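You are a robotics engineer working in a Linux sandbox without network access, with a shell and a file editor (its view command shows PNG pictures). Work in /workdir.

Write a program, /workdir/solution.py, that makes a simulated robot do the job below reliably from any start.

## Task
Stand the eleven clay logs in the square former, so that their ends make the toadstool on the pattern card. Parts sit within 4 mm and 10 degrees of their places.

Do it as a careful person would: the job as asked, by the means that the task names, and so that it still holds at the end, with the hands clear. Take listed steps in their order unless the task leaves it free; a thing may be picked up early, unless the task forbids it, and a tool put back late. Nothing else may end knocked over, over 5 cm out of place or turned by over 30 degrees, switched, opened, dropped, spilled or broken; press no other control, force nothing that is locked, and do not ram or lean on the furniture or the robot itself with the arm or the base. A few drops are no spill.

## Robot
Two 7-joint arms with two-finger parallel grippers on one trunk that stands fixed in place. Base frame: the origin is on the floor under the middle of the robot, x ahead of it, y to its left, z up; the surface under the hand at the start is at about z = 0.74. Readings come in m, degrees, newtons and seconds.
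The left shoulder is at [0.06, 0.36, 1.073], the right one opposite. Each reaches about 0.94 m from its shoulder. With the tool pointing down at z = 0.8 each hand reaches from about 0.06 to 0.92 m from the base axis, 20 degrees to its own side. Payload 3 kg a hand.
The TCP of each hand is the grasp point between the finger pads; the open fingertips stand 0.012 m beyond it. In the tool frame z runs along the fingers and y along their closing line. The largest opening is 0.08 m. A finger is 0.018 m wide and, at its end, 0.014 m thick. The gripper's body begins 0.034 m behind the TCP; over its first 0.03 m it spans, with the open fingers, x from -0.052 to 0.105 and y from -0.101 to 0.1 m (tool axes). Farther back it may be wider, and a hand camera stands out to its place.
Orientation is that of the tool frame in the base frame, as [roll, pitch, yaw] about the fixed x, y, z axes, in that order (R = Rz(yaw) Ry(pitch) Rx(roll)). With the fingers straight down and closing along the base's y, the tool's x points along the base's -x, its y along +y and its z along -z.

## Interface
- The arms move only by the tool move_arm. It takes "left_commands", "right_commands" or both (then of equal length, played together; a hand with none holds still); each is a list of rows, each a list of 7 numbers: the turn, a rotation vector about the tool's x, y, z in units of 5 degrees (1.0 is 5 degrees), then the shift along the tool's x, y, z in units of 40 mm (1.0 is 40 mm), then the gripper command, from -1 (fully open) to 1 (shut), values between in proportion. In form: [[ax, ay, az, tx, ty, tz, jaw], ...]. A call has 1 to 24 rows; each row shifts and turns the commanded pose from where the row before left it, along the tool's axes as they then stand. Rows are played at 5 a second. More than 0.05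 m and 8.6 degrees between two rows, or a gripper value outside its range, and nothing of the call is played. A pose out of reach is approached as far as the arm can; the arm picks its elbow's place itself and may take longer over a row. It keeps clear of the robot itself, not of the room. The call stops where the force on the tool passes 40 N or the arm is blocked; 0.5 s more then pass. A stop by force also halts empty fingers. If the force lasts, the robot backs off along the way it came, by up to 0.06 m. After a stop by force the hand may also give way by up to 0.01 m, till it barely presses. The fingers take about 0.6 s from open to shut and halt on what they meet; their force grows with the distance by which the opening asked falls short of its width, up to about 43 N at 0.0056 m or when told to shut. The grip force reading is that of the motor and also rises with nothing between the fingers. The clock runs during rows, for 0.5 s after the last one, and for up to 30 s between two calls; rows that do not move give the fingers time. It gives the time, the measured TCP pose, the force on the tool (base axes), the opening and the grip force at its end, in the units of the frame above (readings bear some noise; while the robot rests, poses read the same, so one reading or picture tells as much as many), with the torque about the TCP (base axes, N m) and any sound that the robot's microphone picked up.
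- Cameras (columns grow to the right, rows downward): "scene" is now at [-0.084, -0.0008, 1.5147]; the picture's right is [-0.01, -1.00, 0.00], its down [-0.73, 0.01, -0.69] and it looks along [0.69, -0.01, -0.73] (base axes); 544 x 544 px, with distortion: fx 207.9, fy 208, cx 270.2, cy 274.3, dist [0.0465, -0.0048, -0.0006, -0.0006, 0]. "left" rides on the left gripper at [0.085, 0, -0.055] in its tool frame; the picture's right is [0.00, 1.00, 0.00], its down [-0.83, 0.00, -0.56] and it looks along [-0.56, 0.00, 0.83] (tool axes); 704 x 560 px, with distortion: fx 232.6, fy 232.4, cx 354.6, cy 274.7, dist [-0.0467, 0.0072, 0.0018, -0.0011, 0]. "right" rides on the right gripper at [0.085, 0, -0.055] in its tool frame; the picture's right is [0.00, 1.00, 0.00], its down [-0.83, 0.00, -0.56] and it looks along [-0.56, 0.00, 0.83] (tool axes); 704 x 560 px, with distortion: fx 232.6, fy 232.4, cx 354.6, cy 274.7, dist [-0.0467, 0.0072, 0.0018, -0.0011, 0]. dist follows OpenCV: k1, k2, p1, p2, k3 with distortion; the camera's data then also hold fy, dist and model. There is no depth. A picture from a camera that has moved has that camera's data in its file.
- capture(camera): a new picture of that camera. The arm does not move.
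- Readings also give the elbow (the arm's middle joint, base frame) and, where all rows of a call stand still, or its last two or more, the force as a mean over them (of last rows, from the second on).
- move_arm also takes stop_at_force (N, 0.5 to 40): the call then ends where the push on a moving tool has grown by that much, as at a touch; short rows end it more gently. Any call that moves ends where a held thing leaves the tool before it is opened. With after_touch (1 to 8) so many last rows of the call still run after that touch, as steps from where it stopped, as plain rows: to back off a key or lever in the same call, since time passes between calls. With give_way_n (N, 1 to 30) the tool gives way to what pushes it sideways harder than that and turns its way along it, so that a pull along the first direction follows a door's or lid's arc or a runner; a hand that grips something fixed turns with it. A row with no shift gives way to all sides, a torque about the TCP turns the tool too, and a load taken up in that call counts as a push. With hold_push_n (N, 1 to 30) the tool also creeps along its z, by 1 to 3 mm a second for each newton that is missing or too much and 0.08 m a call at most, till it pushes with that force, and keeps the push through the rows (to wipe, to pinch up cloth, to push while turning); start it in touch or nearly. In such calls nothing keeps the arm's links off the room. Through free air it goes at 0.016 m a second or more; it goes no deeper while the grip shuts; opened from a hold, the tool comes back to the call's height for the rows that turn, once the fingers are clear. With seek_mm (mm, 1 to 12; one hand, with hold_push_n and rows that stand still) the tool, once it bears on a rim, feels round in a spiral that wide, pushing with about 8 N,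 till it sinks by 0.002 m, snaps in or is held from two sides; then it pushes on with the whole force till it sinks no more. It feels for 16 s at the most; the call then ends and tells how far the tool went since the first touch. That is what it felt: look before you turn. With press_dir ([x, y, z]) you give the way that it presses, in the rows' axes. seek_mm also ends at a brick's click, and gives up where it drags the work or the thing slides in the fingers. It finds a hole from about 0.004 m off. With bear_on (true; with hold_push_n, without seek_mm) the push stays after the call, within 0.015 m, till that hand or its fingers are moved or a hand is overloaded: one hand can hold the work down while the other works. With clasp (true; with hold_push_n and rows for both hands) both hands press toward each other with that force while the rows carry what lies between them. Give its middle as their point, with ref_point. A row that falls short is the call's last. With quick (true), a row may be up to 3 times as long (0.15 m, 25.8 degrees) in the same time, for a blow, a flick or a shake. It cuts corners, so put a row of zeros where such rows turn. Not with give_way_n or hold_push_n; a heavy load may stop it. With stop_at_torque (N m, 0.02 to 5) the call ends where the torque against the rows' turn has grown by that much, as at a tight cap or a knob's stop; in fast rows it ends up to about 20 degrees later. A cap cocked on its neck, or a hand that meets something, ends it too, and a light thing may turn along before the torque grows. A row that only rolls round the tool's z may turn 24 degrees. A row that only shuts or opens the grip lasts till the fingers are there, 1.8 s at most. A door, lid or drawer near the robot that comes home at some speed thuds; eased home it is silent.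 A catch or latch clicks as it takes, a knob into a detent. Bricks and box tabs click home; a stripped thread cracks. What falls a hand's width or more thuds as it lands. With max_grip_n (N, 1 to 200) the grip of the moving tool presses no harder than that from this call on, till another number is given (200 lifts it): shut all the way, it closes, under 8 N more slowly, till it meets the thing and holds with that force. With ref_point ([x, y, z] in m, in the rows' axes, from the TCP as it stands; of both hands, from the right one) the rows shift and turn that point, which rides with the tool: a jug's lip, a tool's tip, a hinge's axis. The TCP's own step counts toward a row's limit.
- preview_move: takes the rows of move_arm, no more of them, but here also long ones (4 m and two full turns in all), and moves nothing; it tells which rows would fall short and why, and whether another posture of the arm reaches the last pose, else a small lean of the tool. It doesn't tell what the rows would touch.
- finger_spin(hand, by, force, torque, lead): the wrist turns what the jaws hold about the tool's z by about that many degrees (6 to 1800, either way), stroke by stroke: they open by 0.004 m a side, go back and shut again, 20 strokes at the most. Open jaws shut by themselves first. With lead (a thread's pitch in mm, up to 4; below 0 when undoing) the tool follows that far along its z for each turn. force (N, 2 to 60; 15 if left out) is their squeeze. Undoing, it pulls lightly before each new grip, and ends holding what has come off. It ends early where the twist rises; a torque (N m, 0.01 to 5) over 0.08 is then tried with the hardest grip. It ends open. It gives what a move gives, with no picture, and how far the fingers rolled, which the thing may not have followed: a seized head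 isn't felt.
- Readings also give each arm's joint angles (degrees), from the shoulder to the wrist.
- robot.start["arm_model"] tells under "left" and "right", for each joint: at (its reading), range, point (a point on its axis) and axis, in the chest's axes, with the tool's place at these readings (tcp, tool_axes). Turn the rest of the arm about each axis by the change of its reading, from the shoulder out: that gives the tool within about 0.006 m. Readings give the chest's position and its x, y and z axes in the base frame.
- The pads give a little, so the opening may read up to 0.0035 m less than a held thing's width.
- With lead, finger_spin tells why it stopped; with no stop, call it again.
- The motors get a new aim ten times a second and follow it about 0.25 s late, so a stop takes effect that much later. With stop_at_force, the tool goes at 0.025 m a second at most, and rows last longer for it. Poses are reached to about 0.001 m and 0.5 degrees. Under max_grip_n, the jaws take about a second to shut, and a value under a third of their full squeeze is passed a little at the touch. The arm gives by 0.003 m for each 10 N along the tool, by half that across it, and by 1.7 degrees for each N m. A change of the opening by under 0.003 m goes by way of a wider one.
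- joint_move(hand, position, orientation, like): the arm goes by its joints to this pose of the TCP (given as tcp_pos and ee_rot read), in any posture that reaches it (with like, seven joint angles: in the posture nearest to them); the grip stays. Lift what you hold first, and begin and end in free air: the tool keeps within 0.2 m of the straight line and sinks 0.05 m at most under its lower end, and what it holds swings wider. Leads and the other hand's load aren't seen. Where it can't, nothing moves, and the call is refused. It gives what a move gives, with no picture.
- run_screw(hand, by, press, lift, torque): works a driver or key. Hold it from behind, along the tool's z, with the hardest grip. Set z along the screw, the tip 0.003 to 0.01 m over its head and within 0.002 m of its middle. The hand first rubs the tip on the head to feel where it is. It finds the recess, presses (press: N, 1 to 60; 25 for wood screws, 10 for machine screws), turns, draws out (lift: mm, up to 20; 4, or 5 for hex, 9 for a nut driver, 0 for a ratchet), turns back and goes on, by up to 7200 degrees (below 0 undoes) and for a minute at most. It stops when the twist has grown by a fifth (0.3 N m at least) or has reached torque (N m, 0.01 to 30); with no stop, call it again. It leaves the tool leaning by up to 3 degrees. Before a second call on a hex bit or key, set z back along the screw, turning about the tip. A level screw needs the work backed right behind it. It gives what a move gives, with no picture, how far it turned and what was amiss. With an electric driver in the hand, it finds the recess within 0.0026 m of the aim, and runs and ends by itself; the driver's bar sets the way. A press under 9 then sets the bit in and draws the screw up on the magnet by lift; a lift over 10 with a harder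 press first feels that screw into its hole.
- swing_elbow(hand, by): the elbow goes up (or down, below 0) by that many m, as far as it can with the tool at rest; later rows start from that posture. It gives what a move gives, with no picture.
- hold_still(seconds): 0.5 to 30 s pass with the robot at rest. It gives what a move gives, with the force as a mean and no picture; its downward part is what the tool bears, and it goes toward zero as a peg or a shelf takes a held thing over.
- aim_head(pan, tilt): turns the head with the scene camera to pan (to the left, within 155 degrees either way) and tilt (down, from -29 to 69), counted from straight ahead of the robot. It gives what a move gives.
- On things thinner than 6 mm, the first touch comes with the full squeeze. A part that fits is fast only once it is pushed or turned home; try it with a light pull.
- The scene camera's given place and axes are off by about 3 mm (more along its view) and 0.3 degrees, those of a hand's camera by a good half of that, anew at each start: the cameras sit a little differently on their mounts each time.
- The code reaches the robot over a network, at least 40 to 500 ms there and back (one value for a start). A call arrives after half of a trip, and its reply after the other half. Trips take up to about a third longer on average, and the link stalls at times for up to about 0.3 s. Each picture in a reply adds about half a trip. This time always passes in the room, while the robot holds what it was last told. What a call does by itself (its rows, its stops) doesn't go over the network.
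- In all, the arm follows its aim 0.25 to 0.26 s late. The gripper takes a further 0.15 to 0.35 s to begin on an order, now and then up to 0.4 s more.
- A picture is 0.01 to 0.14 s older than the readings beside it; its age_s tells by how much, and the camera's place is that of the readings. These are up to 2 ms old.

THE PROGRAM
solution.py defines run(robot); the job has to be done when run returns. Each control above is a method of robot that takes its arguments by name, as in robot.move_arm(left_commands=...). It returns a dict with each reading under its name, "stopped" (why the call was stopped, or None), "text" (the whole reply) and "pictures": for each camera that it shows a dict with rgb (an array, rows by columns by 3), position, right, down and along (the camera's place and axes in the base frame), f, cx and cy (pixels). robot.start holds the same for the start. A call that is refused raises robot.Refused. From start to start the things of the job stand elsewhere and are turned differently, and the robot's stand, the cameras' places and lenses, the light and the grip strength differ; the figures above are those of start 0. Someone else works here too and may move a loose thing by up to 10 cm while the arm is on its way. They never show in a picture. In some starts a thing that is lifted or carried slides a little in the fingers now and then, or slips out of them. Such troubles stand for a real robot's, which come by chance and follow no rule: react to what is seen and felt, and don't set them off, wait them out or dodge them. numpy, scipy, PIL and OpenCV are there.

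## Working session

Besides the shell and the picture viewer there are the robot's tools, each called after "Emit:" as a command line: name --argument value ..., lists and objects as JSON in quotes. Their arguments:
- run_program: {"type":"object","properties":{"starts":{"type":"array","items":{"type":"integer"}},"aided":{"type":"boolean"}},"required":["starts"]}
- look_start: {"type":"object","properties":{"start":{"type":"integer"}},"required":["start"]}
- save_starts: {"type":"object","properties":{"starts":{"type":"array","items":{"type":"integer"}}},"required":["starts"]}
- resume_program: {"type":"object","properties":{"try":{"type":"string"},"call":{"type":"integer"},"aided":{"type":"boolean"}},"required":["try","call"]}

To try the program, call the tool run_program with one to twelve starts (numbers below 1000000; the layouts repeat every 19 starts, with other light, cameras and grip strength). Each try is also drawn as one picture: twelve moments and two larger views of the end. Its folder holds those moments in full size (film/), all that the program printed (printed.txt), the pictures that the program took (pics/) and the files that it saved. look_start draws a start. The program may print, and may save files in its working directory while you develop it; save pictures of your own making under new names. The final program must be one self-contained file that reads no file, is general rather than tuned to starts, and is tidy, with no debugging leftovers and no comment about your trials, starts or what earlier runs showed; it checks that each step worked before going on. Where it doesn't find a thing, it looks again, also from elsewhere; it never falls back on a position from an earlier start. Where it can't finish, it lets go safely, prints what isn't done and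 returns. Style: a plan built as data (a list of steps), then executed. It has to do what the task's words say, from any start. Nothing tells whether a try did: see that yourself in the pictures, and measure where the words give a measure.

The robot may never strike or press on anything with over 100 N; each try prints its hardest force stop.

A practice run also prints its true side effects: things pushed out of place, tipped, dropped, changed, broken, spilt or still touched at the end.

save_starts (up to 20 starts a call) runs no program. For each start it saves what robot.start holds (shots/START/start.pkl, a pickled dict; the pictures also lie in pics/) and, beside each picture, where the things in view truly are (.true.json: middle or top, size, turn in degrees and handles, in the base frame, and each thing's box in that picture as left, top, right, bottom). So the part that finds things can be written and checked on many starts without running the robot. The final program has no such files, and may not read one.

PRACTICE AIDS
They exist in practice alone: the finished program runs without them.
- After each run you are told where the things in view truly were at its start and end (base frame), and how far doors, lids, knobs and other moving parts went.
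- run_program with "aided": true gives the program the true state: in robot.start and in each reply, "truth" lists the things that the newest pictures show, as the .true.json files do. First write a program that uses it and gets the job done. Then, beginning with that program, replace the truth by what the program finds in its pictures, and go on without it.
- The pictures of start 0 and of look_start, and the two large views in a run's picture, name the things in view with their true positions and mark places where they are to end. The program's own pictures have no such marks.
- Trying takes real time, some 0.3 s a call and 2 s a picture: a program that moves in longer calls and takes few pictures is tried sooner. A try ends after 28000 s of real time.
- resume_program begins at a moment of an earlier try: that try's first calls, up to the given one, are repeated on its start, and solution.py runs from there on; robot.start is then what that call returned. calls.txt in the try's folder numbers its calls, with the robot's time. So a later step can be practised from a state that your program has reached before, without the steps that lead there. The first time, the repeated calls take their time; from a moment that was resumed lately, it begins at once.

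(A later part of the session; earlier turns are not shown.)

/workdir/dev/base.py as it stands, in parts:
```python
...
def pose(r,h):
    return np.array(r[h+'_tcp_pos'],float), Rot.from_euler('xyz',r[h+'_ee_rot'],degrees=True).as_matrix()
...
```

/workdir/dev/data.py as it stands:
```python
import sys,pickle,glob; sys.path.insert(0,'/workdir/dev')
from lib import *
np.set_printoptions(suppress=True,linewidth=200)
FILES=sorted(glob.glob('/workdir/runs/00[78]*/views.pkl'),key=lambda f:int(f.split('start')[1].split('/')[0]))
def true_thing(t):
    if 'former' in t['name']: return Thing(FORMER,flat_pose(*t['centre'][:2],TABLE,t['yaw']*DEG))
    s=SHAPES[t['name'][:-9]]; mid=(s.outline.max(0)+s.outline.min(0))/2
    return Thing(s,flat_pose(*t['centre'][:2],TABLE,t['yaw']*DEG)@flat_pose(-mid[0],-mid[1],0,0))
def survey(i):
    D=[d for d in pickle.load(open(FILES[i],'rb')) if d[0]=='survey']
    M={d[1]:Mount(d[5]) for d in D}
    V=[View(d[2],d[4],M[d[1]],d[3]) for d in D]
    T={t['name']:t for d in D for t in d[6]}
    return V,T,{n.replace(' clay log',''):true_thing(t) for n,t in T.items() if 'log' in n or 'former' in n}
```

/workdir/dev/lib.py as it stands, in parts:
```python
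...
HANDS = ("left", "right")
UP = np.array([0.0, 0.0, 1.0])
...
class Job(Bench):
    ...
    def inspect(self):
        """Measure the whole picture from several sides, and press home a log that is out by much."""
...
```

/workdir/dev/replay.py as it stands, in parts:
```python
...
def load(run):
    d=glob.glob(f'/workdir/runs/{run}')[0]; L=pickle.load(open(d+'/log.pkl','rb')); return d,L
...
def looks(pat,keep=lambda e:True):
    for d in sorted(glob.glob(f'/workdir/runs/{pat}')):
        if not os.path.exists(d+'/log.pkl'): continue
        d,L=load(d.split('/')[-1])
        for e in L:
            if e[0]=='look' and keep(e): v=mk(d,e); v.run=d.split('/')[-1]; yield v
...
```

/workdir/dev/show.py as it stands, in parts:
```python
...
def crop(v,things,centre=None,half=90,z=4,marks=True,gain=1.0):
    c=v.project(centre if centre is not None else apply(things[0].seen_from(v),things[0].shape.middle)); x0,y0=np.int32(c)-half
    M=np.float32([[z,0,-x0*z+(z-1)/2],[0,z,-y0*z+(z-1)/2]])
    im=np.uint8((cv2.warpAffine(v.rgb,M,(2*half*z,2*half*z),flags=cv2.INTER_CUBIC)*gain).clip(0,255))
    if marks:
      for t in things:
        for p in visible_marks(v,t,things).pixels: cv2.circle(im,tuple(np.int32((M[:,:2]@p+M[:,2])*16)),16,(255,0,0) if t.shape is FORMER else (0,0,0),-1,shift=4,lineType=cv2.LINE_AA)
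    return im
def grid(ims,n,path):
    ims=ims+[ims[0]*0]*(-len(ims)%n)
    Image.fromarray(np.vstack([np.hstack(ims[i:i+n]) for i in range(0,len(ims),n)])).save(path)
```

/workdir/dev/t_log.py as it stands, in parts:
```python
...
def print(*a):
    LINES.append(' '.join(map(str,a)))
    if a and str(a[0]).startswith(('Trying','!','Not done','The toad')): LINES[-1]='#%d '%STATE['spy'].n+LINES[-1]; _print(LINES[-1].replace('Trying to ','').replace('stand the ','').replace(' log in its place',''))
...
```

Emit:
run_program --starts '[15,44]' --aided true

```text
start 15: the program ran to its end; ended at 394 s after 204 calls; force stops 0; side effects: none; picture: runs/018_start15/film.png
truly, at the start (base frame, m): square cane former middle [0.749, 0.052, 0.756], turned -20.0 degrees; dark green clay log middle [0.547, 0.026, 0.76], turned 176.0 degrees; light green clay log middle [0.679, 0.225, 0.76], turned -22.0 degrees; small blue clay log middle [0.606, 0.186, 0.76], turned -65.0 degrees; cream clay log middle [0.754, -0.073, 0.76], turned -94.0 degrees; large blue clay log middle [0.884, -0.024, 0.76], turned -59.0 degrees; brown clay log middle [0.871, 0.183, 0.76], turned 117.0 degrees; small red clay log middle [0.73, 0.235, 0.76], turned 110.0 degrees; large red clay log middle [0.768, -0.182, 0.76], turned 101.0 degrees; medium red clay log middle [0.815, -0.094, 0.76], turned -40.0 degrees; yellow clay log middle [0.681, -0.093, 0.76], turned -63.0 degrees; curved blue clay log middle [0.771, -0.29, 0.76], turned 143.0 degrees; tiny purple toadstool middle [0.569, 0.362, 0.758], turned -90.0 degrees; stone well middle [0.637, 0.36, 0.75], turned -90.0 degrees; baking pin middle [0.722, -0.385, 0.818], turned -90.0 degrees; tiny yellow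 toadstool middle [0.582, 0.427, 0.758], turned -90.0 degrees
truly, at the end (base frame, m): square cane former middle [0.749, 0.052, 0.756], turned -20.0 degrees; dark green clay log middle [0.547, 0.026, 0.76], turned 176.0 degrees; light green clay log middle [0.679, 0.225, 0.76], turned -22.0 degrees; small blue clay log middle [0.606, 0.186, 0.76], turned -65.0 degrees; cream clay log middle [0.738, 0.063, 0.77], turned -109.0 degrees; large blue clay log middle [0.884, -0.024, 0.76], turned -59.0 degrees; brown clay log middle [0.75, 0.052, 0.77], turned -110.0 degrees; small red clay log middle [0.638, 0.096, 0.76], turned -120.0 degrees; large red clay log middle [0.769, 0.045, 0.77], turned -110.0 degrees; medium red clay log middle [0.815, -0.094, 0.76], turned -40.0 degrees; yellow clay log middle [0.681, -0.093, 0.76], turned -63.0 degrees; curved blue clay log middle [0.771, -0.29, 0.76], turned 143.0 degrees; tiny orange toadstool middle [0.532, 0.497, 0.758], turned -90.0 degrees; tiny yellow toadstool middle [0.582, 0.427, 0.758], turned -90.0 degrees; tiny purple toadstool middle [0.569, 0.362, 0.758], turned -90.0 degrees; orange snail middle [0.646, 0.433, 0.756], turned -70.0 degrees
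#77 small red: the left hand did not arrive (None).
#93 small red: the left hand did not arrive (None).
#107 small red: the left hand did not arrive (None).
#121 small red: the left hand did not arrive (None).
#137 small red: the left hand did not arrive (None).
#151 small red: the left hand did not arrive (None).
#165 small red: the left hand did not arrive (None).
#181 small red: the left hand did not arrive (None).
#195 small red: the left hand did not arrive (None).
#204 Not done: small red; medium red; small blue; large blue; dark green; light green; yellow; curved blue; check the finished picture.

start 44: the program ran to its end; ended at 828 s after 313 calls; force stops 0; side effects: none; picture: runs/018_start44/film.png
truly, at the start (base frame, m): square cane former middle [0.69, -0.019, 0.756], turned -111.0 degrees; dark green clay log middle [0.689, -0.149, 0.76], turned 179.0 degrees; light green clay log middle [0.68, -0.205, 0.76], turned 66.0 degrees; small blue clay log middle [0.554, 0.087, 0.76], turned -13.0 degrees; cream clay log middle [0.683, -0.28, 0.76], turned 28.0 degrees; large blue clay log middle [0.762, -0.359, 0.76], turned -47.0 degrees; brown clay log middle [0.531, -0.166, 0.76], turned 145.0 degrees; small red clay log middle [0.824, -0.171, 0.76], turned 78.0 degrees; large red clay log middle [0.837, -0.015, 0.76], turned 156.0 degrees; medium red clay log middle [0.539, -0.005, 0.76], turned 142.0 degrees; yellow clay log middle [0.73, 0.114, 0.76], turned 49.0 degrees; curved blue clay log middle [0.606, -0.16, 0.76], turned 93.0 degrees; blue garden seat middle [0.649, 0.31, 0.755], turned -102.0 degrees; picket fence middle [0.702, 0.307, 0.755], turned -84.0 degrees; stone well middle [0.587, 0.31, 0.75],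 turned -90.0 degrees; tiny purple toadstool middle [0.519, 0.312, 0.758], turned -90.0 degrees
truly, at the end (base frame, m): square cane former middle [0.69, -0.019, 0.756], turned -111.0 degrees; dark green clay log middle [0.667, 0.002, 0.77], turned -112.0 degrees; light green clay log middle [0.68, -0.205, 0.76], turned 66.0 degrees; small blue clay log middle [0.691, 0.004, 0.77], turned -112.0 degrees; cream clay log middle [0.679, -0.011, 0.77], turned -112.0 degrees; large blue clay log middle [0.675, -0.036, 0.77], turned -113.0 degrees; brown clay log middle [0.691, -0.02, 0.77], turned -111.0 degrees; small red clay log middle [0.717, -0.003, 0.77], turned -111.0 degrees; large red clay log middle [0.711, -0.027, 0.77], turned -111.0 degrees; medium red clay log middle [0.701, -0.045, 0.77], turned -111.0 degrees; yellow clay log middle [0.73, 0.114, 0.76], turned 49.0 degrees; curved blue clay log middle [0.606, -0.16, 0.76], turned 93.0 degrees; baking pin middle [0.772, -0.435, 0.818], turned -90.0 degrees; baking pin middle [0.722, -0.435, 0.818], turned -90.0 degrees; drilled pin block middle [0.722, -0.435, 0.754], turned -90.0 degrees; pattern card middle [0.976, -0.055, 0.873], turned -90.0 degrees
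Traceback (most recent call last):
  File "solution.py", line 1752, in run
    try: _run(spy)
         ~~~~^^^^^
  File "solution.py", line 1683, in run
    execute(plan, robot.Refused)
    ~~~~~~~^^^^^^^^^^^^^^^^^^^^^
  File "solution.py", line 1672, in execute
    step.act()
    ~~~~~~~~^^
  File "solution.py", line 1339, in find_lost
    if any(self.identify(colour, spot, self.look_at(spot)) for spot in self.patches(colour, look(), last)):
       ~~~^^^^^^^^^^^^^^^^^^^^^^^^^^^^^^^^^^^^^^^^^^^^^^^^^^^^^^^^^^^^^^^^^^^^^^^^^^^^^^^^^^^^^^^^^^^^^^^^
  File "solution.py", line 1339, in <genexpr>
    if any(self.identify(colour, spot, self.look_at(spot)) for spot in self.patches(colour, look(), last)):
           ~~~~~~~~~~~~~^^^^^^^^^^^^^^^^^^^^^^^^^^^^^^^^^^
  File "solution.py", line 1717, in g
    r=f(self,*a,**k)
  File "solution.py", line 1307, in identify
    hull = Hull(colour, spot, views, self.things())
  File "solution.py", line 724, in __init__
    shown, seen = np.swapaxes([colour_at(view, colour, points, near) for view in views], 0, 1)
                  ~~~~~~~~~~~^^^^^^^^^^^^^^^^^^^^^^^^^^^^^^^^^^^^^^^^^^^^^^^^^^^^^^^^^^^^^^^^^
numpy.exceptions.AxisError: axis2: axis 1 is out of bounds for array of dimension 1
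```

```bash
cd /workdir && head -70 runs/018_start15/log.txt | cut -c1-220
```

```text
#18 survey [[85.1, 0.3, -53.3], [84.1, 1.6, -55.4]] 0.69 {} []
#18 pick brown left firm cost 2.8 pitch -22 roll 0 w 11.0 closing [-0. -1.  0.] put lean 0 put pitch -22
      former 0.63 (-0.3 1.3 -0.0|0.0 0.0 -0.7)
   #21 measure brown 1 0.88 err (0.6 -0.6 0.0|-0.0 -0.0 0.1) 
   width 10.6 (-0.4 0.0 -0.1|0.0 0.0 0.0)
   #26 held 0.85  change (-0.2 -0.3 -0.0|-0.2 -0.1 0.1) err (0.6 -0.2 -0.0|-0.4 -0.2 0.3) at (-0.5 0.3 47.0|-0.4 -0.2 0.0)
      former 0.65 (-0.1 0.2 -0.0|0.0 0.0 -0.3)
   #28 held 0.85  change (-0.1 0.0 0.1|-0.0 -0.0 -0.0) err (0.2 0.3 -0.4|0.1 -0.1 0.7) at (-0.6 0.0 24.6|0.1 -0.1 -0.0)
      former 0.70 (-0.2 0.1 -0.0|0.0 0.0 -0.4)
   #31 STOP stopped in row 12 (left hand): touch [0.7489, 0.048, 0.7942] [0.0, -0.5, 0.6] []
      former 0.69 (-0.4 0.2 -0.0|0.0 0.0 -0.3)
   #35 measure brown 1 0.86 err (0.5 0.3 -0.0|0.0 0.0 0.2) at (0.6 0.7 -0.0|-0.0 0.0 -0.5)
      true: brown (0 0.4 0|-0 -0 -0.7)
#35 pick large red right firm cost 1.8 pitch 14 roll -0 w 36.7 closing [1. 0. 0.] put lean 0 put pitch 14
      former 0.71 (-0.3 1.4 -0.0|0.0 0.0 -0.4)
   #38 measure large red 1 0.88 err (-0.0 -0.5 0.0|-0.0 0.0 -0.4) 
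   width 36.1 (0.0 -0.3 0.6|0.0 0.0 0.0)
   #43 held 0.83  change (0.3 -0.1 -0.2|0.0 0.1 -0.2) err (0.7 -0.6 -0.3|0.0 -0.0 -0.5) at (0.6 5.4 47.7|0.0 -0.0 -0.1)
      former 0.79 (-0.8 0.3 -0.0|0.0 0.0 -0.3)
   #45 held 0.83  change (-0.0 0.1 0.1|-0.0 0.1 -0.1) err (0.4 0.0 -0.5|-0.0 0.1 -0.6) at (-1.2 -1.1 26.5|-0.0 0.1 -0.2)
      former 0.73 (-0.3 0.4 -0.0|0.0 0.0 -0.3)
   #48 STOP stopped in row 12 (right hand): touch [0.7726, 0.0432, 0.7942] [0.2, -0.5, 0.4] []
      former 0.74 (-0.6 0.4 -0.0|0.0 0.0 -0.4)
   #52 measure large red 1 0.88 err (0.6 -0.3 -0.0|0.0 0.0 -0.1) at (0.7 -0.0 0.0|0.0 0.0 0.2)
      true: brown (0.2 0.5 0|-0 -0 0.4) large r (0 0.2 0|-0 -0 0.4)
#52 pick cream right firm cost 0.0 pitch -0 roll -0 w 19.7 closing [-0.95  0.32  0.  ] put lean 0 put pitch 0
      former 0.76 (-0.3 0.6 -0.0|0.0 0.0 -0.4)
   #55 measure cream 1 0.85 err (-0.4 0.7 -0.0|0.0 -0.0 -0.1) 
   width 18.7 (-0.1 -0.2 -0.1|0.0 0.0 0.0)
   #60 held 0.90  change (-0.1 0.0 0.1|-0.0 -0.2 -0.5) err (-0.7 0.1 -0.4|-0.1 -0.2 -0.7) at (-3.1 -4.2 48.6|-0.1 -0.2 -0.3)
      former 0.79 (0.0 0.8 -0.0|0.0 0.0 -0.3)
   #62 held 0.88  change (0.1 0.1 -0.0|0.0 -0.1 -0.2) err (-0.3 0.4 0.5|-0.1 -0.2 -0.5) at (0.5 -1.0 26.5|-0.1 -0.2 -0.2)
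      former 0.76 (0.2 1.0 -0.0|0.0 0.0 -0.4)
      former 0.79 (0.2 0.7 -0.0|0.0 0.0 -0.3)
   #69 measure cream 1 0.83 err (0.5 0.1 -0.0|0.0 0.0 -0.6) at (-1.4 -0.2 0.0|-0.0 -0.0 0.7)
      true: brown (0.5 -0.3 0|-0 -0 0.3) large r (0.4 -0.5 0|-0 -0 0.3) cream (-1.9 -0.3 0|-0 -0 1.3)
#69 pick small red left firm cost 0.0 pitch 0 roll 0 w 22.5 closing [-0. -1.  0.] put lean 0 put pitch 0
   #72 measure small red 1 0.86 err (-0.7 -0.3 -0.0|-0.0 0.0 0.2) 
   width 21.3 (-0.2 0.0 -0.4|0.0 0.0 0.0)
#77 Trying to stand the small red log in its place: the left hand did not arrive (None).
   #79 held 0.90  change (-0.4 -0.1 -0.4|-0.2 0.1 0.1) err (-0.6 -0.2 -0.3|-0.4 0.2 0.4) at (20.3 -139.2 39.7|-0.4 0.2 -9.3)
   #81 STOP stopped in row 8 (left hand): touch [0.636, 0.0924, 0.7853] [0.6, 0.6, -0.1] []
      former 0.65 (-0.3 0.6 -0.0|0.0 0.0 -0.3)
   #85 measure small red 1 0.87 err (-0.1 0.1 -0.0|-0.0 0.0 0.8) 
#85 pick small red left firm cost 0.0 pitch 0 roll -0 w 22.5 closing [0. 1. 0.] put lean 0 put pitch 0
      former 0.60 (-0.0 0.9 -0.0|0.0 0.0 -0.3)
   #88 measure small red 1 0.88 err (-0.0 0.5 -0.0|-0.0 0.0 -1.4) 
   width 21.6 (-0.5 0.0 0.1|0.0 0.0 0.0)
#93 Trying to stand the small red log in its place: the left hand did not arrive (None).
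   #95 held 0.88  change (0.4 -0.2 -0.5|-0.6 -0.1 0.1) err (0.2 -0.2 -0.7|-0.5 0.0 -0.8) tilt1 at (21.7 -136.9 38.3|-0.5 0.1 -9.5)
   #97 STOP stopped in row 5 (left hand): touch [0.6362, 0.0936, 0.7852] [-0.5, -0.1, 0.3] []
      former 0.61 (0.0 0.6 -0.0|0.0 0.0 -0.3)
   #101 measure small red 1 0.88 err (-0.6 0.6 -0.0|-0.0 -0.0 -1.5) 
#101 pick small red left firm cost 0.0 pitch -0 roll -0 w 22.5 closing [0. 1. 0.] put lean 0 put pitch 0
      former 0.58 (-0.1 0.5 -0.0|0.0 0.0 -0.3)
   #103 measure small red 1 0.89 err (-0.6 0.4 -0.0|-0.0 -0.0 -1.4) 
   width 21.5 (0.4 0.0 -0.2|0.0 0.0 0.0)
#107 Trying to stand the small red log in its place: the left hand did not arrive (None).
   #109 held 0.88  change (0.3 0.2 -0.4|0.1 -0.1 -0.2) err (0.4 -0.4 0.1|-0.0 0.1 -1.1) at (21.8 -138.0 40.1|-0.0 0.2 -9.7)
   #111 STOP stopped in row 7 (left hand): touch [0.6381, 0.0946, 0.7853] [-0.7, -0.4, 0.0] []
      former 0.61 (-0.1 0.5 -0.0|0.0 0.0 -0.3)
   #115 measure small red 1 0.88 err (0.4 0.3 -0.0|-0.0 -0.0 -1.6) 
#115 pick small red left firm cost 0.0 pitch -0 roll -0 w 22.5 closing [0. 1. 0.] put lean 0 put pitch 0
      former 0.60 (-0.1 0.6 -0.0|0.0 0.0 -0.4)
   #117 measure small red 1 0.87 err (0.3 0.2 -0.0|-0.0 -0.0 -1.6) 
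   width 21.6 (-0.7 0.0 -0.4|0.0 0.0 0.0)
#121 Trying to stand the small red log in its place: the left hand did not arrive (None).
   #123 held 0.87  change (0.3 0.2 -0.3|0.0 -0.0 0.2) err (0.1 -0.1 -0.2|0.1 -0.0 -1.1) at (20.2 -139.3 41.8|0.1 -0.1 -9.7)
   #125 STOP stopped in row 9 (left hand): touch [0.6348, 0.0939, 0.7854] [0.6, -0.2, 0.6] []
      former 0.64 (-0.1 0.6 -0.0|0.0 0.0 -0.4)
```

```bash
cd /workdir && grep -v "former 0\.\|true:" runs/018_start44/log.txt | cut -c1-200 | sed -n 1,110p
```

```text
#18 survey [[84.0, -0.2, -56.1], [86.1, 0.7, -56.9]] 0.64 {} []
#18 pick brown right firm cost 0.0 pitch 0 roll 0 w 11.0 closing [-0. -1.  0.] put lean 0 put pitch 0
   #20 measure brown 1 0.80 err (-0.3 -0.6 0.0|-0.0 -0.0 0.4) 
   width 10.6 (-0.4 0.0 -0.2|0.0 0.0 0.0)
   #24 held 0.85  change (-0.3 0.0 0.1|0.9 0.0 0.3) err (-0.6 0.3 0.3|1.1 0.4 0.1) tilt1 at (-0.6 0.7 48.3|1.1 0.4 0.2)
   #26 held 0.87  change (-0.3 0.0 -0.2|-0.0 0.1 0.0) err (-0.8 -0.4 0.2|0.1 0.3 -0.0) at (0.2 0.0 26.2|0.1 0.3 -0.0)
   #33 measure brown 1 0.82 err (-0.8 -1.0 -0.0|0.0 0.0 0.1) at (0.2 -0.6 0.0|-0.0 0.0 0.1)
#33 pick large red left firm cost 4.2 pitch 22 roll 0 w 28.0 closing [0. 1. 0.] put lean 0 put pitch 22
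   #37 measure large red 1 0.86 err (0.1 0.3 -0.0|-0.0 0.0 0.2) 
   width 27.9 (0.3 0.0 -0.8|0.0 0.0 0.0)
   #41 held 0.84  change (0.4 -0.1 -0.6|-0.2 0.1 0.3) err (1.0 -0.4 -0.1|-0.2 0.1 -0.6) at (1.2 3.8 47.9|-0.2 0.1 0.4)
   #43 held 0.84  change (0.0 0.1 0.0|0.1 -0.0 0.2) err (0.9 0.2 -0.6|-0.0 0.1 0.1) at (0.1 -0.8 27.4|-0.0 0.1 0.2)
   #52 measure large red 1 0.83 err (0.6 0.4 -0.0|0.0 0.0 -0.2) at (-0.6 0.3 0.0|0.0 0.0 -0.1)
#52 pick cream right firm cost 0.0 pitch -0 roll -0 w 19.7 closing [-0.95  0.32  0.  ] put lean 0 put pitch 0
   #55 measure cream 1 0.78 err (-0.2 1.7 0.0|-0.0 -0.0 1.0) 
   width 19.2 (-0.0 -0.1 0.8|0.0 0.0 0.0)
   #59 held 0.84  change (-0.3 -0.3 -0.4|-0.1 -0.2 -1.2) err (0.2 0.5 0.9|-0.2 0.0 -1.4) at (0.7 -5.7 48.9|-0.2 0.0 -1.2)
   #61 held 0.75  change (-0.1 0.1 0.1|0.0 0.1 -0.4) err (-0.7 0.6 0.8|-0.1 0.1 -0.9) at (-0.4 -1.5 26.8|-0.1 0.1 -0.4)
   #66 STOP stopped in row 12 (right hand): touch [0.674, -0.0092, 0.7951] [-0.8, 0.5, 0.3] []
   #70 measure cream 1 0.68 err (-0.2 1.0 -0.0|0.0 0.0 -2.5) at (-0.2 0.7 0.0|-0.0 -0.0 -1.3)
#70 pick small red right firm cost 2.4 pitch -7 roll 0 w 17.8 closing [ 0.91 -0.42  0.  ] put lean 0 put pitch -7
   #72 measure small red 1 0.85 err (-0.7 -0.7 0.0|-0.0 0.0 0.6) 
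   width 17.1 (-0.1 -0.3 0.1|0.0 0.0 0.0)
   #78 held 0.83  change (0.7 -0.5 0.0|-0.2 -0.3 -0.6) err (0.1 -0.7 0.7|-0.2 -0.2 -0.5) at (-3.7 3.7 48.7|-0.2 -0.2 -0.3)
   #80 held 0.84  change (-0.1 -0.0 -0.0|0.0 0.1 -0.3) err (-0.0 -0.3 0.1|0.3 0.1 -0.4) at (0.7 -0.2 27.1|0.3 0.1 -0.2)
   #87 measure small red 1 0.76 err (-0.0 -0.6 -0.0|0.0 0.0 -0.6) at (0.2 0.4 -0.0|-0.0 0.0 0.5)
#87 pick medium red right firm cost 0.0 pitch -0 roll 0 w 22.7 closing [-0. -1.  0.] put lean 0 put pitch 0
   #90 measure medium red 1 0.86 err (-0.8 -0.3 -0.0|-0.0 0.0 0.6) 
   width 22.1 (-0.8 0.0 -0.1|0.0 0.0 0.0)
   #94 held 0.85  change (0.2 -0.5 0.4|-0.0 -0.1 -0.0) err (-0.1 0.2 -0.0|0.3 -0.1 0.4) at (10.8 6.5 49.0|0.3 -0.1 -0.4)
   #96 held 0.71  change (-0.1 0.3 0.1|0.2 0.0 -0.8) err (-0.6 -0.2 -0.1|0.4 -0.0 -0.9) at (-0.5 0.9 26.9|0.4 -0.0 -0.8)
   #104 measure medium red 1 0.47 err (-0.4 -0.9 -0.0|0.0 0.0 0.7) at (-0.8 -0.2 0.0|-0.0 -0.0 0.9)
   #104 forget medium red set_in
   #112 measure brown 4 0.56 err (1.0 0.7 -0.6|-0.0 -0.2 -0.6) at (1.7 0.5 -0.6|-0.0 -0.2 -0.2)
   #112 measure large red 4 0.57 err (-0.2 0.4 0.4|1.5 0.5 0.3) at (-0.4 0.9 0.4|1.5 0.6 0.7)
   #112 measure cream 4 0.64 err (-0.6 0.2 1.3|0.3 0.2 0.1) at (-1.1 0.2 1.3|0.3 0.2 1.5)
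   #112 measure small red 4 0.51 err (-0.4 0.3 0.6|0.4 0.2 0.2) at (0.2 0.4 0.6|0.4 0.2 0.6)
   #112 measure medium red 4 0.64 err (-0.9 -1.2 1.5|-0.2 0.9 0.5) at (-1.8 -0.8 1.5|-0.2 0.9 0.8)
#112 identify red [ 0.69  -0.019] 4 True 1s medium red 0.64 (-0.9 -1.2 1.5|-0.2 0.9 0.5)
#112 pick small blue left firm cost 0.0 pitch 0 roll -0 w 25.9 closing [1. 0. 0.] put lean 0 put pitch 0
   #116 measure small blue 1 0.85 err (0.6 0.4 0.0|0.0 -0.0 0.9) 
   width 25.4 (0.0 -0.3 0.1|0.0 0.0 0.0)
   #122 held 0.92  change (0.2 -0.1 0.2|-0.0 0.2 -0.2) err (0.1 -0.8 -0.3|0.1 0.2 0.8) at (-5.6 -3.0 47.7|0.1 0.2 0.1)
   #124 held 0.90  change (0.1 -0.1 -0.1|-0.0 -0.1 0.0) err (-0.1 -0.1 0.4|0.1 0.1 0.8) at (-0.3 -0.9 26.4|0.1 0.0 -0.0)
   #133 measure small blue 1 0.66 err (0.0 0.6 0.0|0.0 0.0 0.8) at (-0.1 -0.4 0.0|-0.0 -0.0 0.0)
   #136 preview 8 every row is in reach
#136 pick large blue right rough cost 5.3 pitch -7 roll 0 w 40.1 closing [0.67 0.74 0.  ] put lean 0 put pitch -7
   #138 measure large blue 1 0.67 err (0.1 -0.3 0.0|0.0 0.0 0.5) 
   width 39.1 (0.2 -0.2 -0.1|0.0 0.0 0.0)
   #144 held 0.92  change (0.3 0.4 0.3|-0.0 0.1 -0.2) err (1.3 -0.3 0.4|0.1 -0.0 -0.5) at (209.4 14.5 40.4|0.1 -0.0 -9.3)
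   #146 STOP stopped in row 6 (right hand): touch [0.6122, -0.2367, 0.785] [-0.1, 0.1, -0.9] []
   #150 measure large blue 1 0.87 err (1.0 -0.6 -0.0|-0.0 0.0 0.0) 
#150 pick large blue right firm cost 0.0 pitch -0 roll -0 w 29.0 closing [1. 0. 0.] put lean 0 put pitch 0
   #152 measure large blue 1 0.89 err (0.4 -0.8 0.0|-0.0 0.0 -0.2) 
   width 28.4 (0.0 -0.1 0.5|0.0 0.0 0.0)
   #157 held 0.87  change (0.3 -0.3 -0.0|-0.1 0.2 -0.4) err (-0.1 -0.7 0.5|-0.1 0.2 0.4) at (0.7 -3.0 48.5|-0.1 0.2 -0.2)
   #159 held 0.77  change (-0.1 0.0 -0.0|0.0 0.2 -0.1) err (0.5 -0.8 -0.2|-0.0 0.3 -0.2) at (-0.1 0.4 26.8|-0.0 0.3 -0.1)
   #166 measure large blue 1 0.89 err (0.2 -0.9 0.0|0.0 0.0 -0.2) at (0.4 -1.3 0.0|0.0 0.0 1.0)
#166 pick dark green right firm cost 0.0 pitch -0 roll -0 w 12.0 closing [-0. -1.  0.] put lean 0 put pitch 0
   #169 measure dark green 1 0.91 err (-0.3 -0.0 0.0|0.0 0.0 0.3) 
   width 11.4 (-0.5 0.0 0.0|0.0 0.0 0.0)
   #173 held 0.82  change (-0.2 -0.6 0.3|0.1 -0.0 0.6) err (-0.4 -0.2 0.0|0.1 -0.1 0.6) at (-1.3 -6.1 48.0|0.1 -0.1 0.7)
   #175 held 0.77  change (-0.1 -0.1 -0.0|-0.1 0.0 0.4) err (-0.1 -0.7 -0.3|0.0 -0.1 0.4) at (0.5 0.7 25.7|0.0 -0.1 0.5)
   #184 measure dark green 1 0.35 err (-0.6 0.3 0.0|0.0 -0.0 1.7) at (0.5 1.0 0.0|-0.0 0.0 0.7)
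   #184 forget dark green set_in
   #192 measure brown 4 0.54 err (0.2 0.4 0.8|0.5 -0.6 -1.1) at (0.5 0.2 0.8|0.5 -0.6 -0.9)
   #192 measure large red 4 0.65 err (-1.5 1.6 -0.0|3.0 1.5 1.2) at (-2.0 2.0 -0.0|3.0 1.5 1.4)
   #192 measure cream 4 0.43 err (-0.7 -0.3 1.3|0.7 -0.0 -0.5) at (-0.6 0.0 1.3|0.7 -0.0 -1.3)
   #192 forget cream review
   #192 measure small red 4 0.65 err (-0.3 0.0 0.6|0.6 -0.4 0.5) at (0.0 0.2 0.6|0.6 -0.4 0.7)
   #192 measure medium red 4 0.68 err (-0.3 -1.1 0.8|-0.3 0.4 -0.1) at (-1.4 -0.8 0.8|-0.3 0.4 0.1)
   #192 measure small blue 4 0.40 err (-0.2 0.8 1.4|1.0 0.1 -0.5) at (0.1 1.0 1.4|1.0 0.1 -1.3)
   #192 forget small blue review
   #192 measure large blue 4 0.53 err (0.1 0.5 0.5|-0.0 -0.4 0.4) at (-0.1 0.3 0.5|-0.0 -0.4 -1.4)
   #192 measure dark green 4 0.38 err (-0.8 -1.1 -0.2|-0.6 0.2 -2.3) at (-0.2 -1.0 -0.2|-0.6 0.2 -3.1)
#192 identify dark green [ 0.69  -0.019] 4 False 10s
   #201 measure brown 4 0.51 err (0.3 1.5 1.1|2.5 -0.7 -0.9) at (0.8 1.2 1.1|2.5 -0.7 -0.6)
   #201 measure large red 4 0.63 err (-0.4 1.6 0.0|2.7 1.1 0.5) at (-0.8 2.0 0.0|2.7 1.2 0.7)
   #201 measure small red 4 0.59 err (0.6 0.4 0.4|0.6 -1.2 0.1) at (1.0 0.6 0.4|0.6 -1.2 0.3)
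   #201 measure medium red 4 0.67 err (-0.2 -1.3 0.8|-0.1 0.3 -0.2) at (-1.3 -1.0 0.8|-0.1 0.3 0.0)
   #201 measure large blue 4 0.57 err (0.0 0.5 0.8|0.4 -0.3 0.4) at (-0.1 0.2 0.8|0.4 -0.3 -1.4)
   #201 measure dark green 4 0.49 err (0.1 -0.2 1.2|-1.3 -0.2 0.2) at (0.7 -0.3 1.2|-1.3 -0.2 -0.6)
#201 identify dark green [0.67 0.  ] 4 True 10s dark green 0.49 (0.1 -0.2 1.2|-1.3 -0.2 0.2)
   #210 measure brown 4 0.45 err (0.1 0.8 1.4|1.3 -0.9 -1.0) at (0.5 0.6 1.4|1.3 -0.9 -0.6)
   #210 measure large red 4 0.68 err (-0.5 1.2 0.4|2.6 1.3 -0.9) at (-0.9 1.6 0.4|2.6 1.3 -0.5)
   #210 measure small red 4 0.51 err (0.5 0.6 0.7|0.8 -1.3 1.1) at (0.9 0.7 0.7|0.8 -1.3 1.4)
   #210 measure medium red 4 0.71 err (-0.1 -1.6 1.0|-0.6 0.4 -0.0) at (-1.2 -1.3 1.0|-0.6 0.4 0.4)
   #210 measure large blue 4 0.61 err (0.4 0.4 0.7|-0.1 -0.7 0.6) at (0.3 0.2 0.7|-0.1 -0.7 -1.1)
   #210 measure dark green 4 0.46 err (-0.6 -0.7 1.5|-2.6 0.4 0.0) at (0.2 -0.8 1.5|-2.6 0.4 -0.6)
   #210 measure cream 4 0.51 err (-0.5 0.1 1.0|0.4 -0.2 0.1) at (-0.3 0.4 1.0|0.4 -0.2 -0.6)
#210 identify cream [ 0.69  -0.019] 4 True 8s cream 0.52 (2.0 -3.6 1.7|-4.2 -4.2 0.4)
   #219 measure brown 4 0.51 err (0.3 0.9 1.4|1.0 -1.0 -0.9) at (0.7 0.5 1.4|1.0 -1.0 -0.6)
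   #219 measure large red 4 0.61 err (-0.4 1.5 0.6|2.8 1.2 -1.2) at (-0.9 1.8 0.6|2.8 1.2 -0.9)
   #219 measure small red 4 0.47 err (0.5 1.2 1.1|0.6 -0.7 0.6) at (0.8 1.1 1.1|0.6 -0.7 0.9)
   #219 measure medium red 4 0.74 err (-0.2 -1.4 1.1|-0.9 0.2 -0.0) at (-1.4 -1.3 1.1|-0.9 0.2 0.2)
   #219 measure large blue 4 0.69 err (0.1 0.7 0.9|-0.1 -0.4 0.7) at (-0.1 0.3 0.9|-0.1 -0.4 -1.0)
   #219 measure dark green 4 0.42 err (-1.2 -0.2 1.5|-2.2 -0.6 -1.2) at (-0.6 -0.5 1.5|-2.2 -0.6 -1.9)
   #219 forget dark green review
   #219 measure cream 4 0.31 err (2.0 -3.4 2.3|-4.4 -4.2 0.8) at (2.0 -3.3 2.3|-4.4 -4.2 0.0)
   #219 forget cream review
   #219 measure small blue 4 0.42 err (-0.5 0.9 1.2|0.5 0.6 0.6) at (-0.1 1.0 1.2|0.5 0.6 -0.1)
#219 identify blue [ 0.69  -0.019] 4 False 10s
   #228 measure brown 4 0.50 err (0.4 1.0 1.2|1.6 -0.3 -0.4) at (1.1 0.7 1.2|1.6 -0.2 -0.3)
   #228 measure large red 4 0.57 err (-0.6 2.0 -0.0|3.5 0.9 0.9) at (-0.7 2.4 -0.0|3.5 0.9 1.1)
   #228 measure small red 4 0.49 err (0.3 0.7 0.5|0.8 -1.2 1.2) at (1.0 0.8 0.5|0.8 -1.2 1.4)
   #228 measure medium red 4 0.67 err (-1.0 -1.2 1.6|-0.6 0.2 0.9) at (-1.8 -0.9 1.6|-0.6 0.2 1.0)
   #228 measure large blue 4 0.47 err (0.4 0.8 0.4|0.5 -0.8 0.9) at (0.5 0.5 0.4|0.5 -0.8 -1.0)
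   #228 measure small blue 4 0.47 err (-0.2 0.8 0.9|0.4 0.1 -0.3) at (0.4 1.0 0.9|0.4 0.1 -1.2)
#228 identify blue [0.694 0.008] 4 True 8s small blue 0.54 (-10.8 4.8 30.1|85.6 55.3 87.9)
   #237 measure brown 4 0.53 err (1.6 1.4 1.1|2.0 0.4 0.3) at (1.9 1.1 1.1|2.0 0.4 0.6)
```

```bash
cd /workdir && export OMP_NUM_THREADS=1 && cat dev/show.py && cat > /tmp/a.py <<'E'
import sys; sys.path.insert(0,'/workdir/dev')
from replay import *
d,L=load('018_start15')
for e in L:
    if e[0]=='move' and e[1] in (73,74,75,76,77,78,91,92,93,94): print(e[1:6],e[10])
V=[v for v in looks('018_start44',lambda e:184<=e[1]<=192)]
ims=[]
for v in V:
    ims.append(crop(v,v.former.pose[:3,3]+UP*0.04,[],60,4) if 0 else None)
import inspect; print(inspect.getsource(crop), inspect.getsource(grid)); print([ (v.n,v.tag) for v in V])
E
python /tmp/a.py; python - <<'E'
import pickle
s=pickle.load(open('/workdir/shots/15/start.pkl','rb')); print(s['arm_model']['left']['range'],s['arm_model']['right']['range'])
E
```

```text
import sys; sys.path.insert(0,'/workdir/dev')
from data import *
from PIL import Image
def crop(v,things,centre=None,half=90,z=4,marks=True,gain=1.0):
    c=v.project(centre if centre is not None else apply(things[0].seen_from(v),things[0].shape.middle)); x0,y0=np.int32(c)-half
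    M=np.float32([[z,0,-x0*z+(z-1)/2],[0,z,-y0*z+(z-1)/2]])
    im=np.uint8((cv2.warpAffine(v.rgb,M,(2*half*z,2*half*z),flags=cv2.INTER_CUBIC)*gain).clip(0,255))
    if marks:
      for t in things:
        for p in visible_marks(v,t,things).pixels: cv2.circle(im,tuple(np.int32((M[:,:2]@p+M[:,2])*16)),16,(255,0,0) if t.shape is FORMER else (0,0,0),-1,shift=4,lineType=cv2.LINE_AA)
    return im
def grid(ims,n,path):
    ims=ims+[ims[0]*0]*(-len(ims)%n)
    Image.fromarray(np.vstack([np.hstack(ims[i:i+n]) for i in range(0,len(ims),n)])).save(path)
(73, 'left', [0.7287, 0.2382, 0.7862], [179.9, 0.0, 110.3], 0.0299) [147.1, -65.0, -125.4, 90.8, -60.7, 57.8, -28.5]
(74, 'left', [0.7288, 0.2382, 0.7854], [179.9, 0.0, 109.8], 0.0299) [147.1, -65.1, -125.5, 90.8, -60.8, 57.8, -29.0]
(75, 'left', [0.7288, 0.2382, 0.7853], [179.9, 0.0, 109.8], 0.0213) [147.1, -65.1, -125.5, 90.8, -60.8, 57.8, -29.0]
(76, 'left', [0.7738, 0.0877, 0.8486], [-179.9, 0.4, -127.1], 0.0213) [163.6, -91.6, -90.2, 62.6, -91.8, 89.0, 99.0]
(77, 'left', [0.7738, 0.0873, 0.8481], [-179.7, 0.1, -127.1], 0.0213) [163.5, -91.7, -90.1, 62.7, -91.7, 88.8, 99.0]
(78, 'left', [0.6361, 0.0945, 0.8355], [179.8, 0.1, -119.7], 0.0213) [152.7, -57.0, -119.5, 103.7, -59.4, 58.2, 118.7]
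(91, 'left', [0.6359, 0.0921, 0.7851], [179.7, -0.1, 58.6], 0.0216) [148.7, -73.4, -112.3, 101.2, -77.0, 65.4, -57.5]
(92, 'left', [0.7624, 0.0715, 0.8506], [179.9, -0.1, 68.5], 0.0216) [163.8, -90.2, -92.0, 64.5, -89.5, 88.0, -63.2]
(93, 'left', [0.7629, 0.0722, 0.8505], [179.9, -0.1, 68.5], 0.0216) [163.8, -90.2, -92.0, 64.4, -89.5, 88.1, -63.3]
(94, 'left', [0.6378, 0.0932, 0.8337], [179.9, -0.1, 60.1], 0.0216) [143.9, -82.8, -98.8, 101.7, -84.8, 79.9, -55.3]
def crop(v,things,centre=None,half=90,z=4,marks=True,gain=1.0):
    c=v.project(centre if centre is not None else apply(things[0].seen_from(v),things[0].shape.middle)); x0,y0=np.int32(c)-half
    M=np.float32([[z,0,-x0*z+(z-1)/2],[0,z,-y0*z+(z-1)/2]])
    im=np.uint8((cv2.warpAffine(v.rgb,M,(2*half*z,2*half*z),flags=cv2.INTER_CUBIC)*gain).clip(0,255))
    if marks:
      for t in things:
        for p in visible_marks(v,t,things).pixels: cv2.circle(im,tuple(np.int32((M[:,:2]@p+M[:,2])*16)),16,(255,0,0) if t.shape is FORMER else (0,0,0),-1,shift=4,lineType=cv2.LINE_AA)
    return im
 def grid(ims,n,path):
    ims=ims+[ims[0]*0]*(-len(ims)%n)
    Image.fromarray(np.vstack([np.hstack(ims[i:i+n]) for i in range(0,len(ims),n)])).save(path)

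[(184, 'let_go'), (186, 'look_at'), (188, 'look_at'), (190, 'look_at'), (192, 'look_at')]
[[-164.0, 164.0], [-99.0, 99.0], [-164.0, 164.0], [6.0, 174.0], [-164.0, 164.0], [-33.0, 179.0], [-209.0, 119.0]] [[-164.0, 164.0], [-99.0, 99.0], [-164.0, 164.0], [6.0, 174.0], [-164.0, 164.0], [-33.0, 179.0], [-209.0, 119.0]]
```

```bash
cd /workdir && export OMP_NUM_THREADS=1 && cat > /tmp/a.py <<'E'
import sys; sys.path.insert(0,'/workdir/dev')
from replay import *
d,L=load('018_start15')
for e in L:
    if e[0]=='move' and e[1]<78 and e[2]=='left': print(e[1],e[3],e[4],e[10])
for d in sorted(glob.glob('/workdir/runs/01[1-9]*')):
    if not os.path.exists(d+'/log.pkl'): continue
    L=pickle.load(open(d+'/log.pkl','rb')); s=''
    for h in HANDS:
        Q=np.array([e[10] for e in L if e[0]=='move' and e[2]==h and len(e)>10])
        if len(Q): s+=f' {h[0]} {Q.min(0).round().astype(int)} {Q.max(0).round().astype(int)}'
    print(d[-11:],s)
V=[v for v in looks('018_start44',lambda e:184<=e[1]<=192)]
grid([crop(v,v.things,v.former.pose[:3,3]+UP*0.04,75,3,m) for m in (False,True) for v in V[:4]],4,'v/a.png')
E
python /tmp/a.py
```

```text
2 [0.5223, 0.3297, 1.0001] [180.0, 0.0, 180.0] [5.1, -9.0, -1.3, 140.2, -0.3, 48.8, 4.0]
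4 [0.5787, 0.1893, 0.9406] [180.0, -14.8, -140.0] [10.4, 13.6, 4.7, 119.9, 13.3, 55.8, 46.7]
6 [0.6395, 0.0997, 0.9296] [-179.9, -19.9, 120.1] [15.8, 34.3, 14.1, 89.2, -18.5, 75.6, -23.6]
8 [0.5601, 0.0804, 0.961] [179.9, 9.9, 175.1] [18.4, 8.9, 11.4, 127.6, -10.4, 35.1, 32.7]
10 [0.4192, 0.4799, 1.0203] [179.8, 0.0, 179.8] [-4.5, -26.9, -13.9, 153.2, -8.0, 53.3, -12.3]
20 [0.871, 0.186, 0.8116] [179.9, 22.3, 117.8] [5.2, 68.5, 8.0, 52.5, 14.5, 47.0, -63.7]
22 [0.8685, 0.1868, 0.7845] [179.9, 22.2, 117.3] [5.1, 71.5, 8.4, 51.0, 14.4, 45.8, -64.8]
23 [0.8696, 0.187, 0.7842] [-179.6, 22.0, 117.0] [5.1, 72.6, 8.4, 48.8, 14.1, 47.5, -64.8]
24 [0.8696, 0.1872, 0.7841] [-179.6, 22.0, 117.0] [5.1, 72.6, 8.4, 48.8, 14.1, 47.5, -64.8]
25 [0.7497, 0.0499, 0.8412] [179.8, 21.9, -110.9] [55.0, 66.1, -43.8, 65.4, 20.1, 62.8, 90.8]
27 [0.749, 0.049, 0.8187] [-179.7, 22.0, -110.3] [55.6, 68.9, -44.9, 64.9, 22.6, 61.5, 91.2]
29 [0.7489, 0.0481, 0.8187] [-179.7, 22.0, -110.3] [55.5, 69.0, -44.9, 64.7, 22.6, 61.6, 91.3]
30 [0.7484, 0.0477, 0.8123] [-179.8, 22.5, -110.3] [55.5, 69.7, -44.8, 64.4, 22.4, 61.4, 91.7]
31 [0.7489, 0.048, 0.7942] [-179.8, 22.2, -110.7] [54.7, 71.3, -43.9, 63.6, 22.7, 60.1, 91.8]
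32 [0.7489, 0.048, 0.7943] [-179.8, 22.2, -110.7] [54.7, 71.3, -43.9, 63.6, 22.7, 60.1, 91.8]
33 [0.7489, 0.0481, 0.8122] [-179.8, 22.2, -110.7] [55.3, 69.4, -44.3, 64.6, 22.1, 61.0, 91.4]
34 [0.7488, 0.0482, 0.828] [-179.8, 22.2, -110.7] [55.7, 67.8, -44.7, 65.3, 21.6, 61.8, 91.0]
36 [0.4194, 0.4795, 1.0209] [179.9, 0.3, 179.7] [42.1, -48.2, -57.2, 150.3, -42.7, 67.5, 15.2]
71 [0.7287, 0.2385, 0.8122] [-180.0, 0.2, 112.7] [146.0, -62.5, -124.0, 92.0, -58.7, 59.1, -26.8]
73 [0.7287, 0.2382, 0.7862] [179.9, 0.0, 110.3] [147.1, -65.0, -125.4, 90.8, -60.7, 57.8, -28.5]
74 [0.7288, 0.2382, 0.7854] [179.9, 0.0, 109.8] [147.1, -65.1, -125.5, 90.8, -60.8, 57.8, -29.0]
75 [0.7288, 0.2382, 0.7853] [179.9, 0.0, 109.8] [147.1, -65.1, -125.5, 90.8, -60.8, 57.8, -29.0]
76 [0.7738, 0.0877, 0.8486] [-179.9, 0.4, -127.1] [163.6, -91.6, -90.2, 62.6, -91.8, 89.0, 99.0]
77 [0.7738, 0.0873, 0.8481] [-179.7, 0.1, -127.1] [163.5, -91.7, -90.1, 62.7, -91.7, 88.8, 99.0]
011_start12 
012_start38 
012_start39 
012_start40 
012_start41 
012_start42 
012_start43 
013_start47 
013_start52 
013_start55 
014_start44 
014_start45 
014_start46 
014_start48 
014_start49 
014_start50 
018_start15  l [  -4  -92 -126   49  -92   35  -65] [164  73  14 153  23  90 119] r [  -6  -30  -28   47  -31   34 -116] [ 36  72  17 153  13  76  68]
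018_start44  l [  -4  -35  -43   42  -27   26 -181] [ 53  79  20 153  49  84  54] r [ -47  -28  -16   53  -65   21 -176] [ 42  72  66 154  33  94 117]
```

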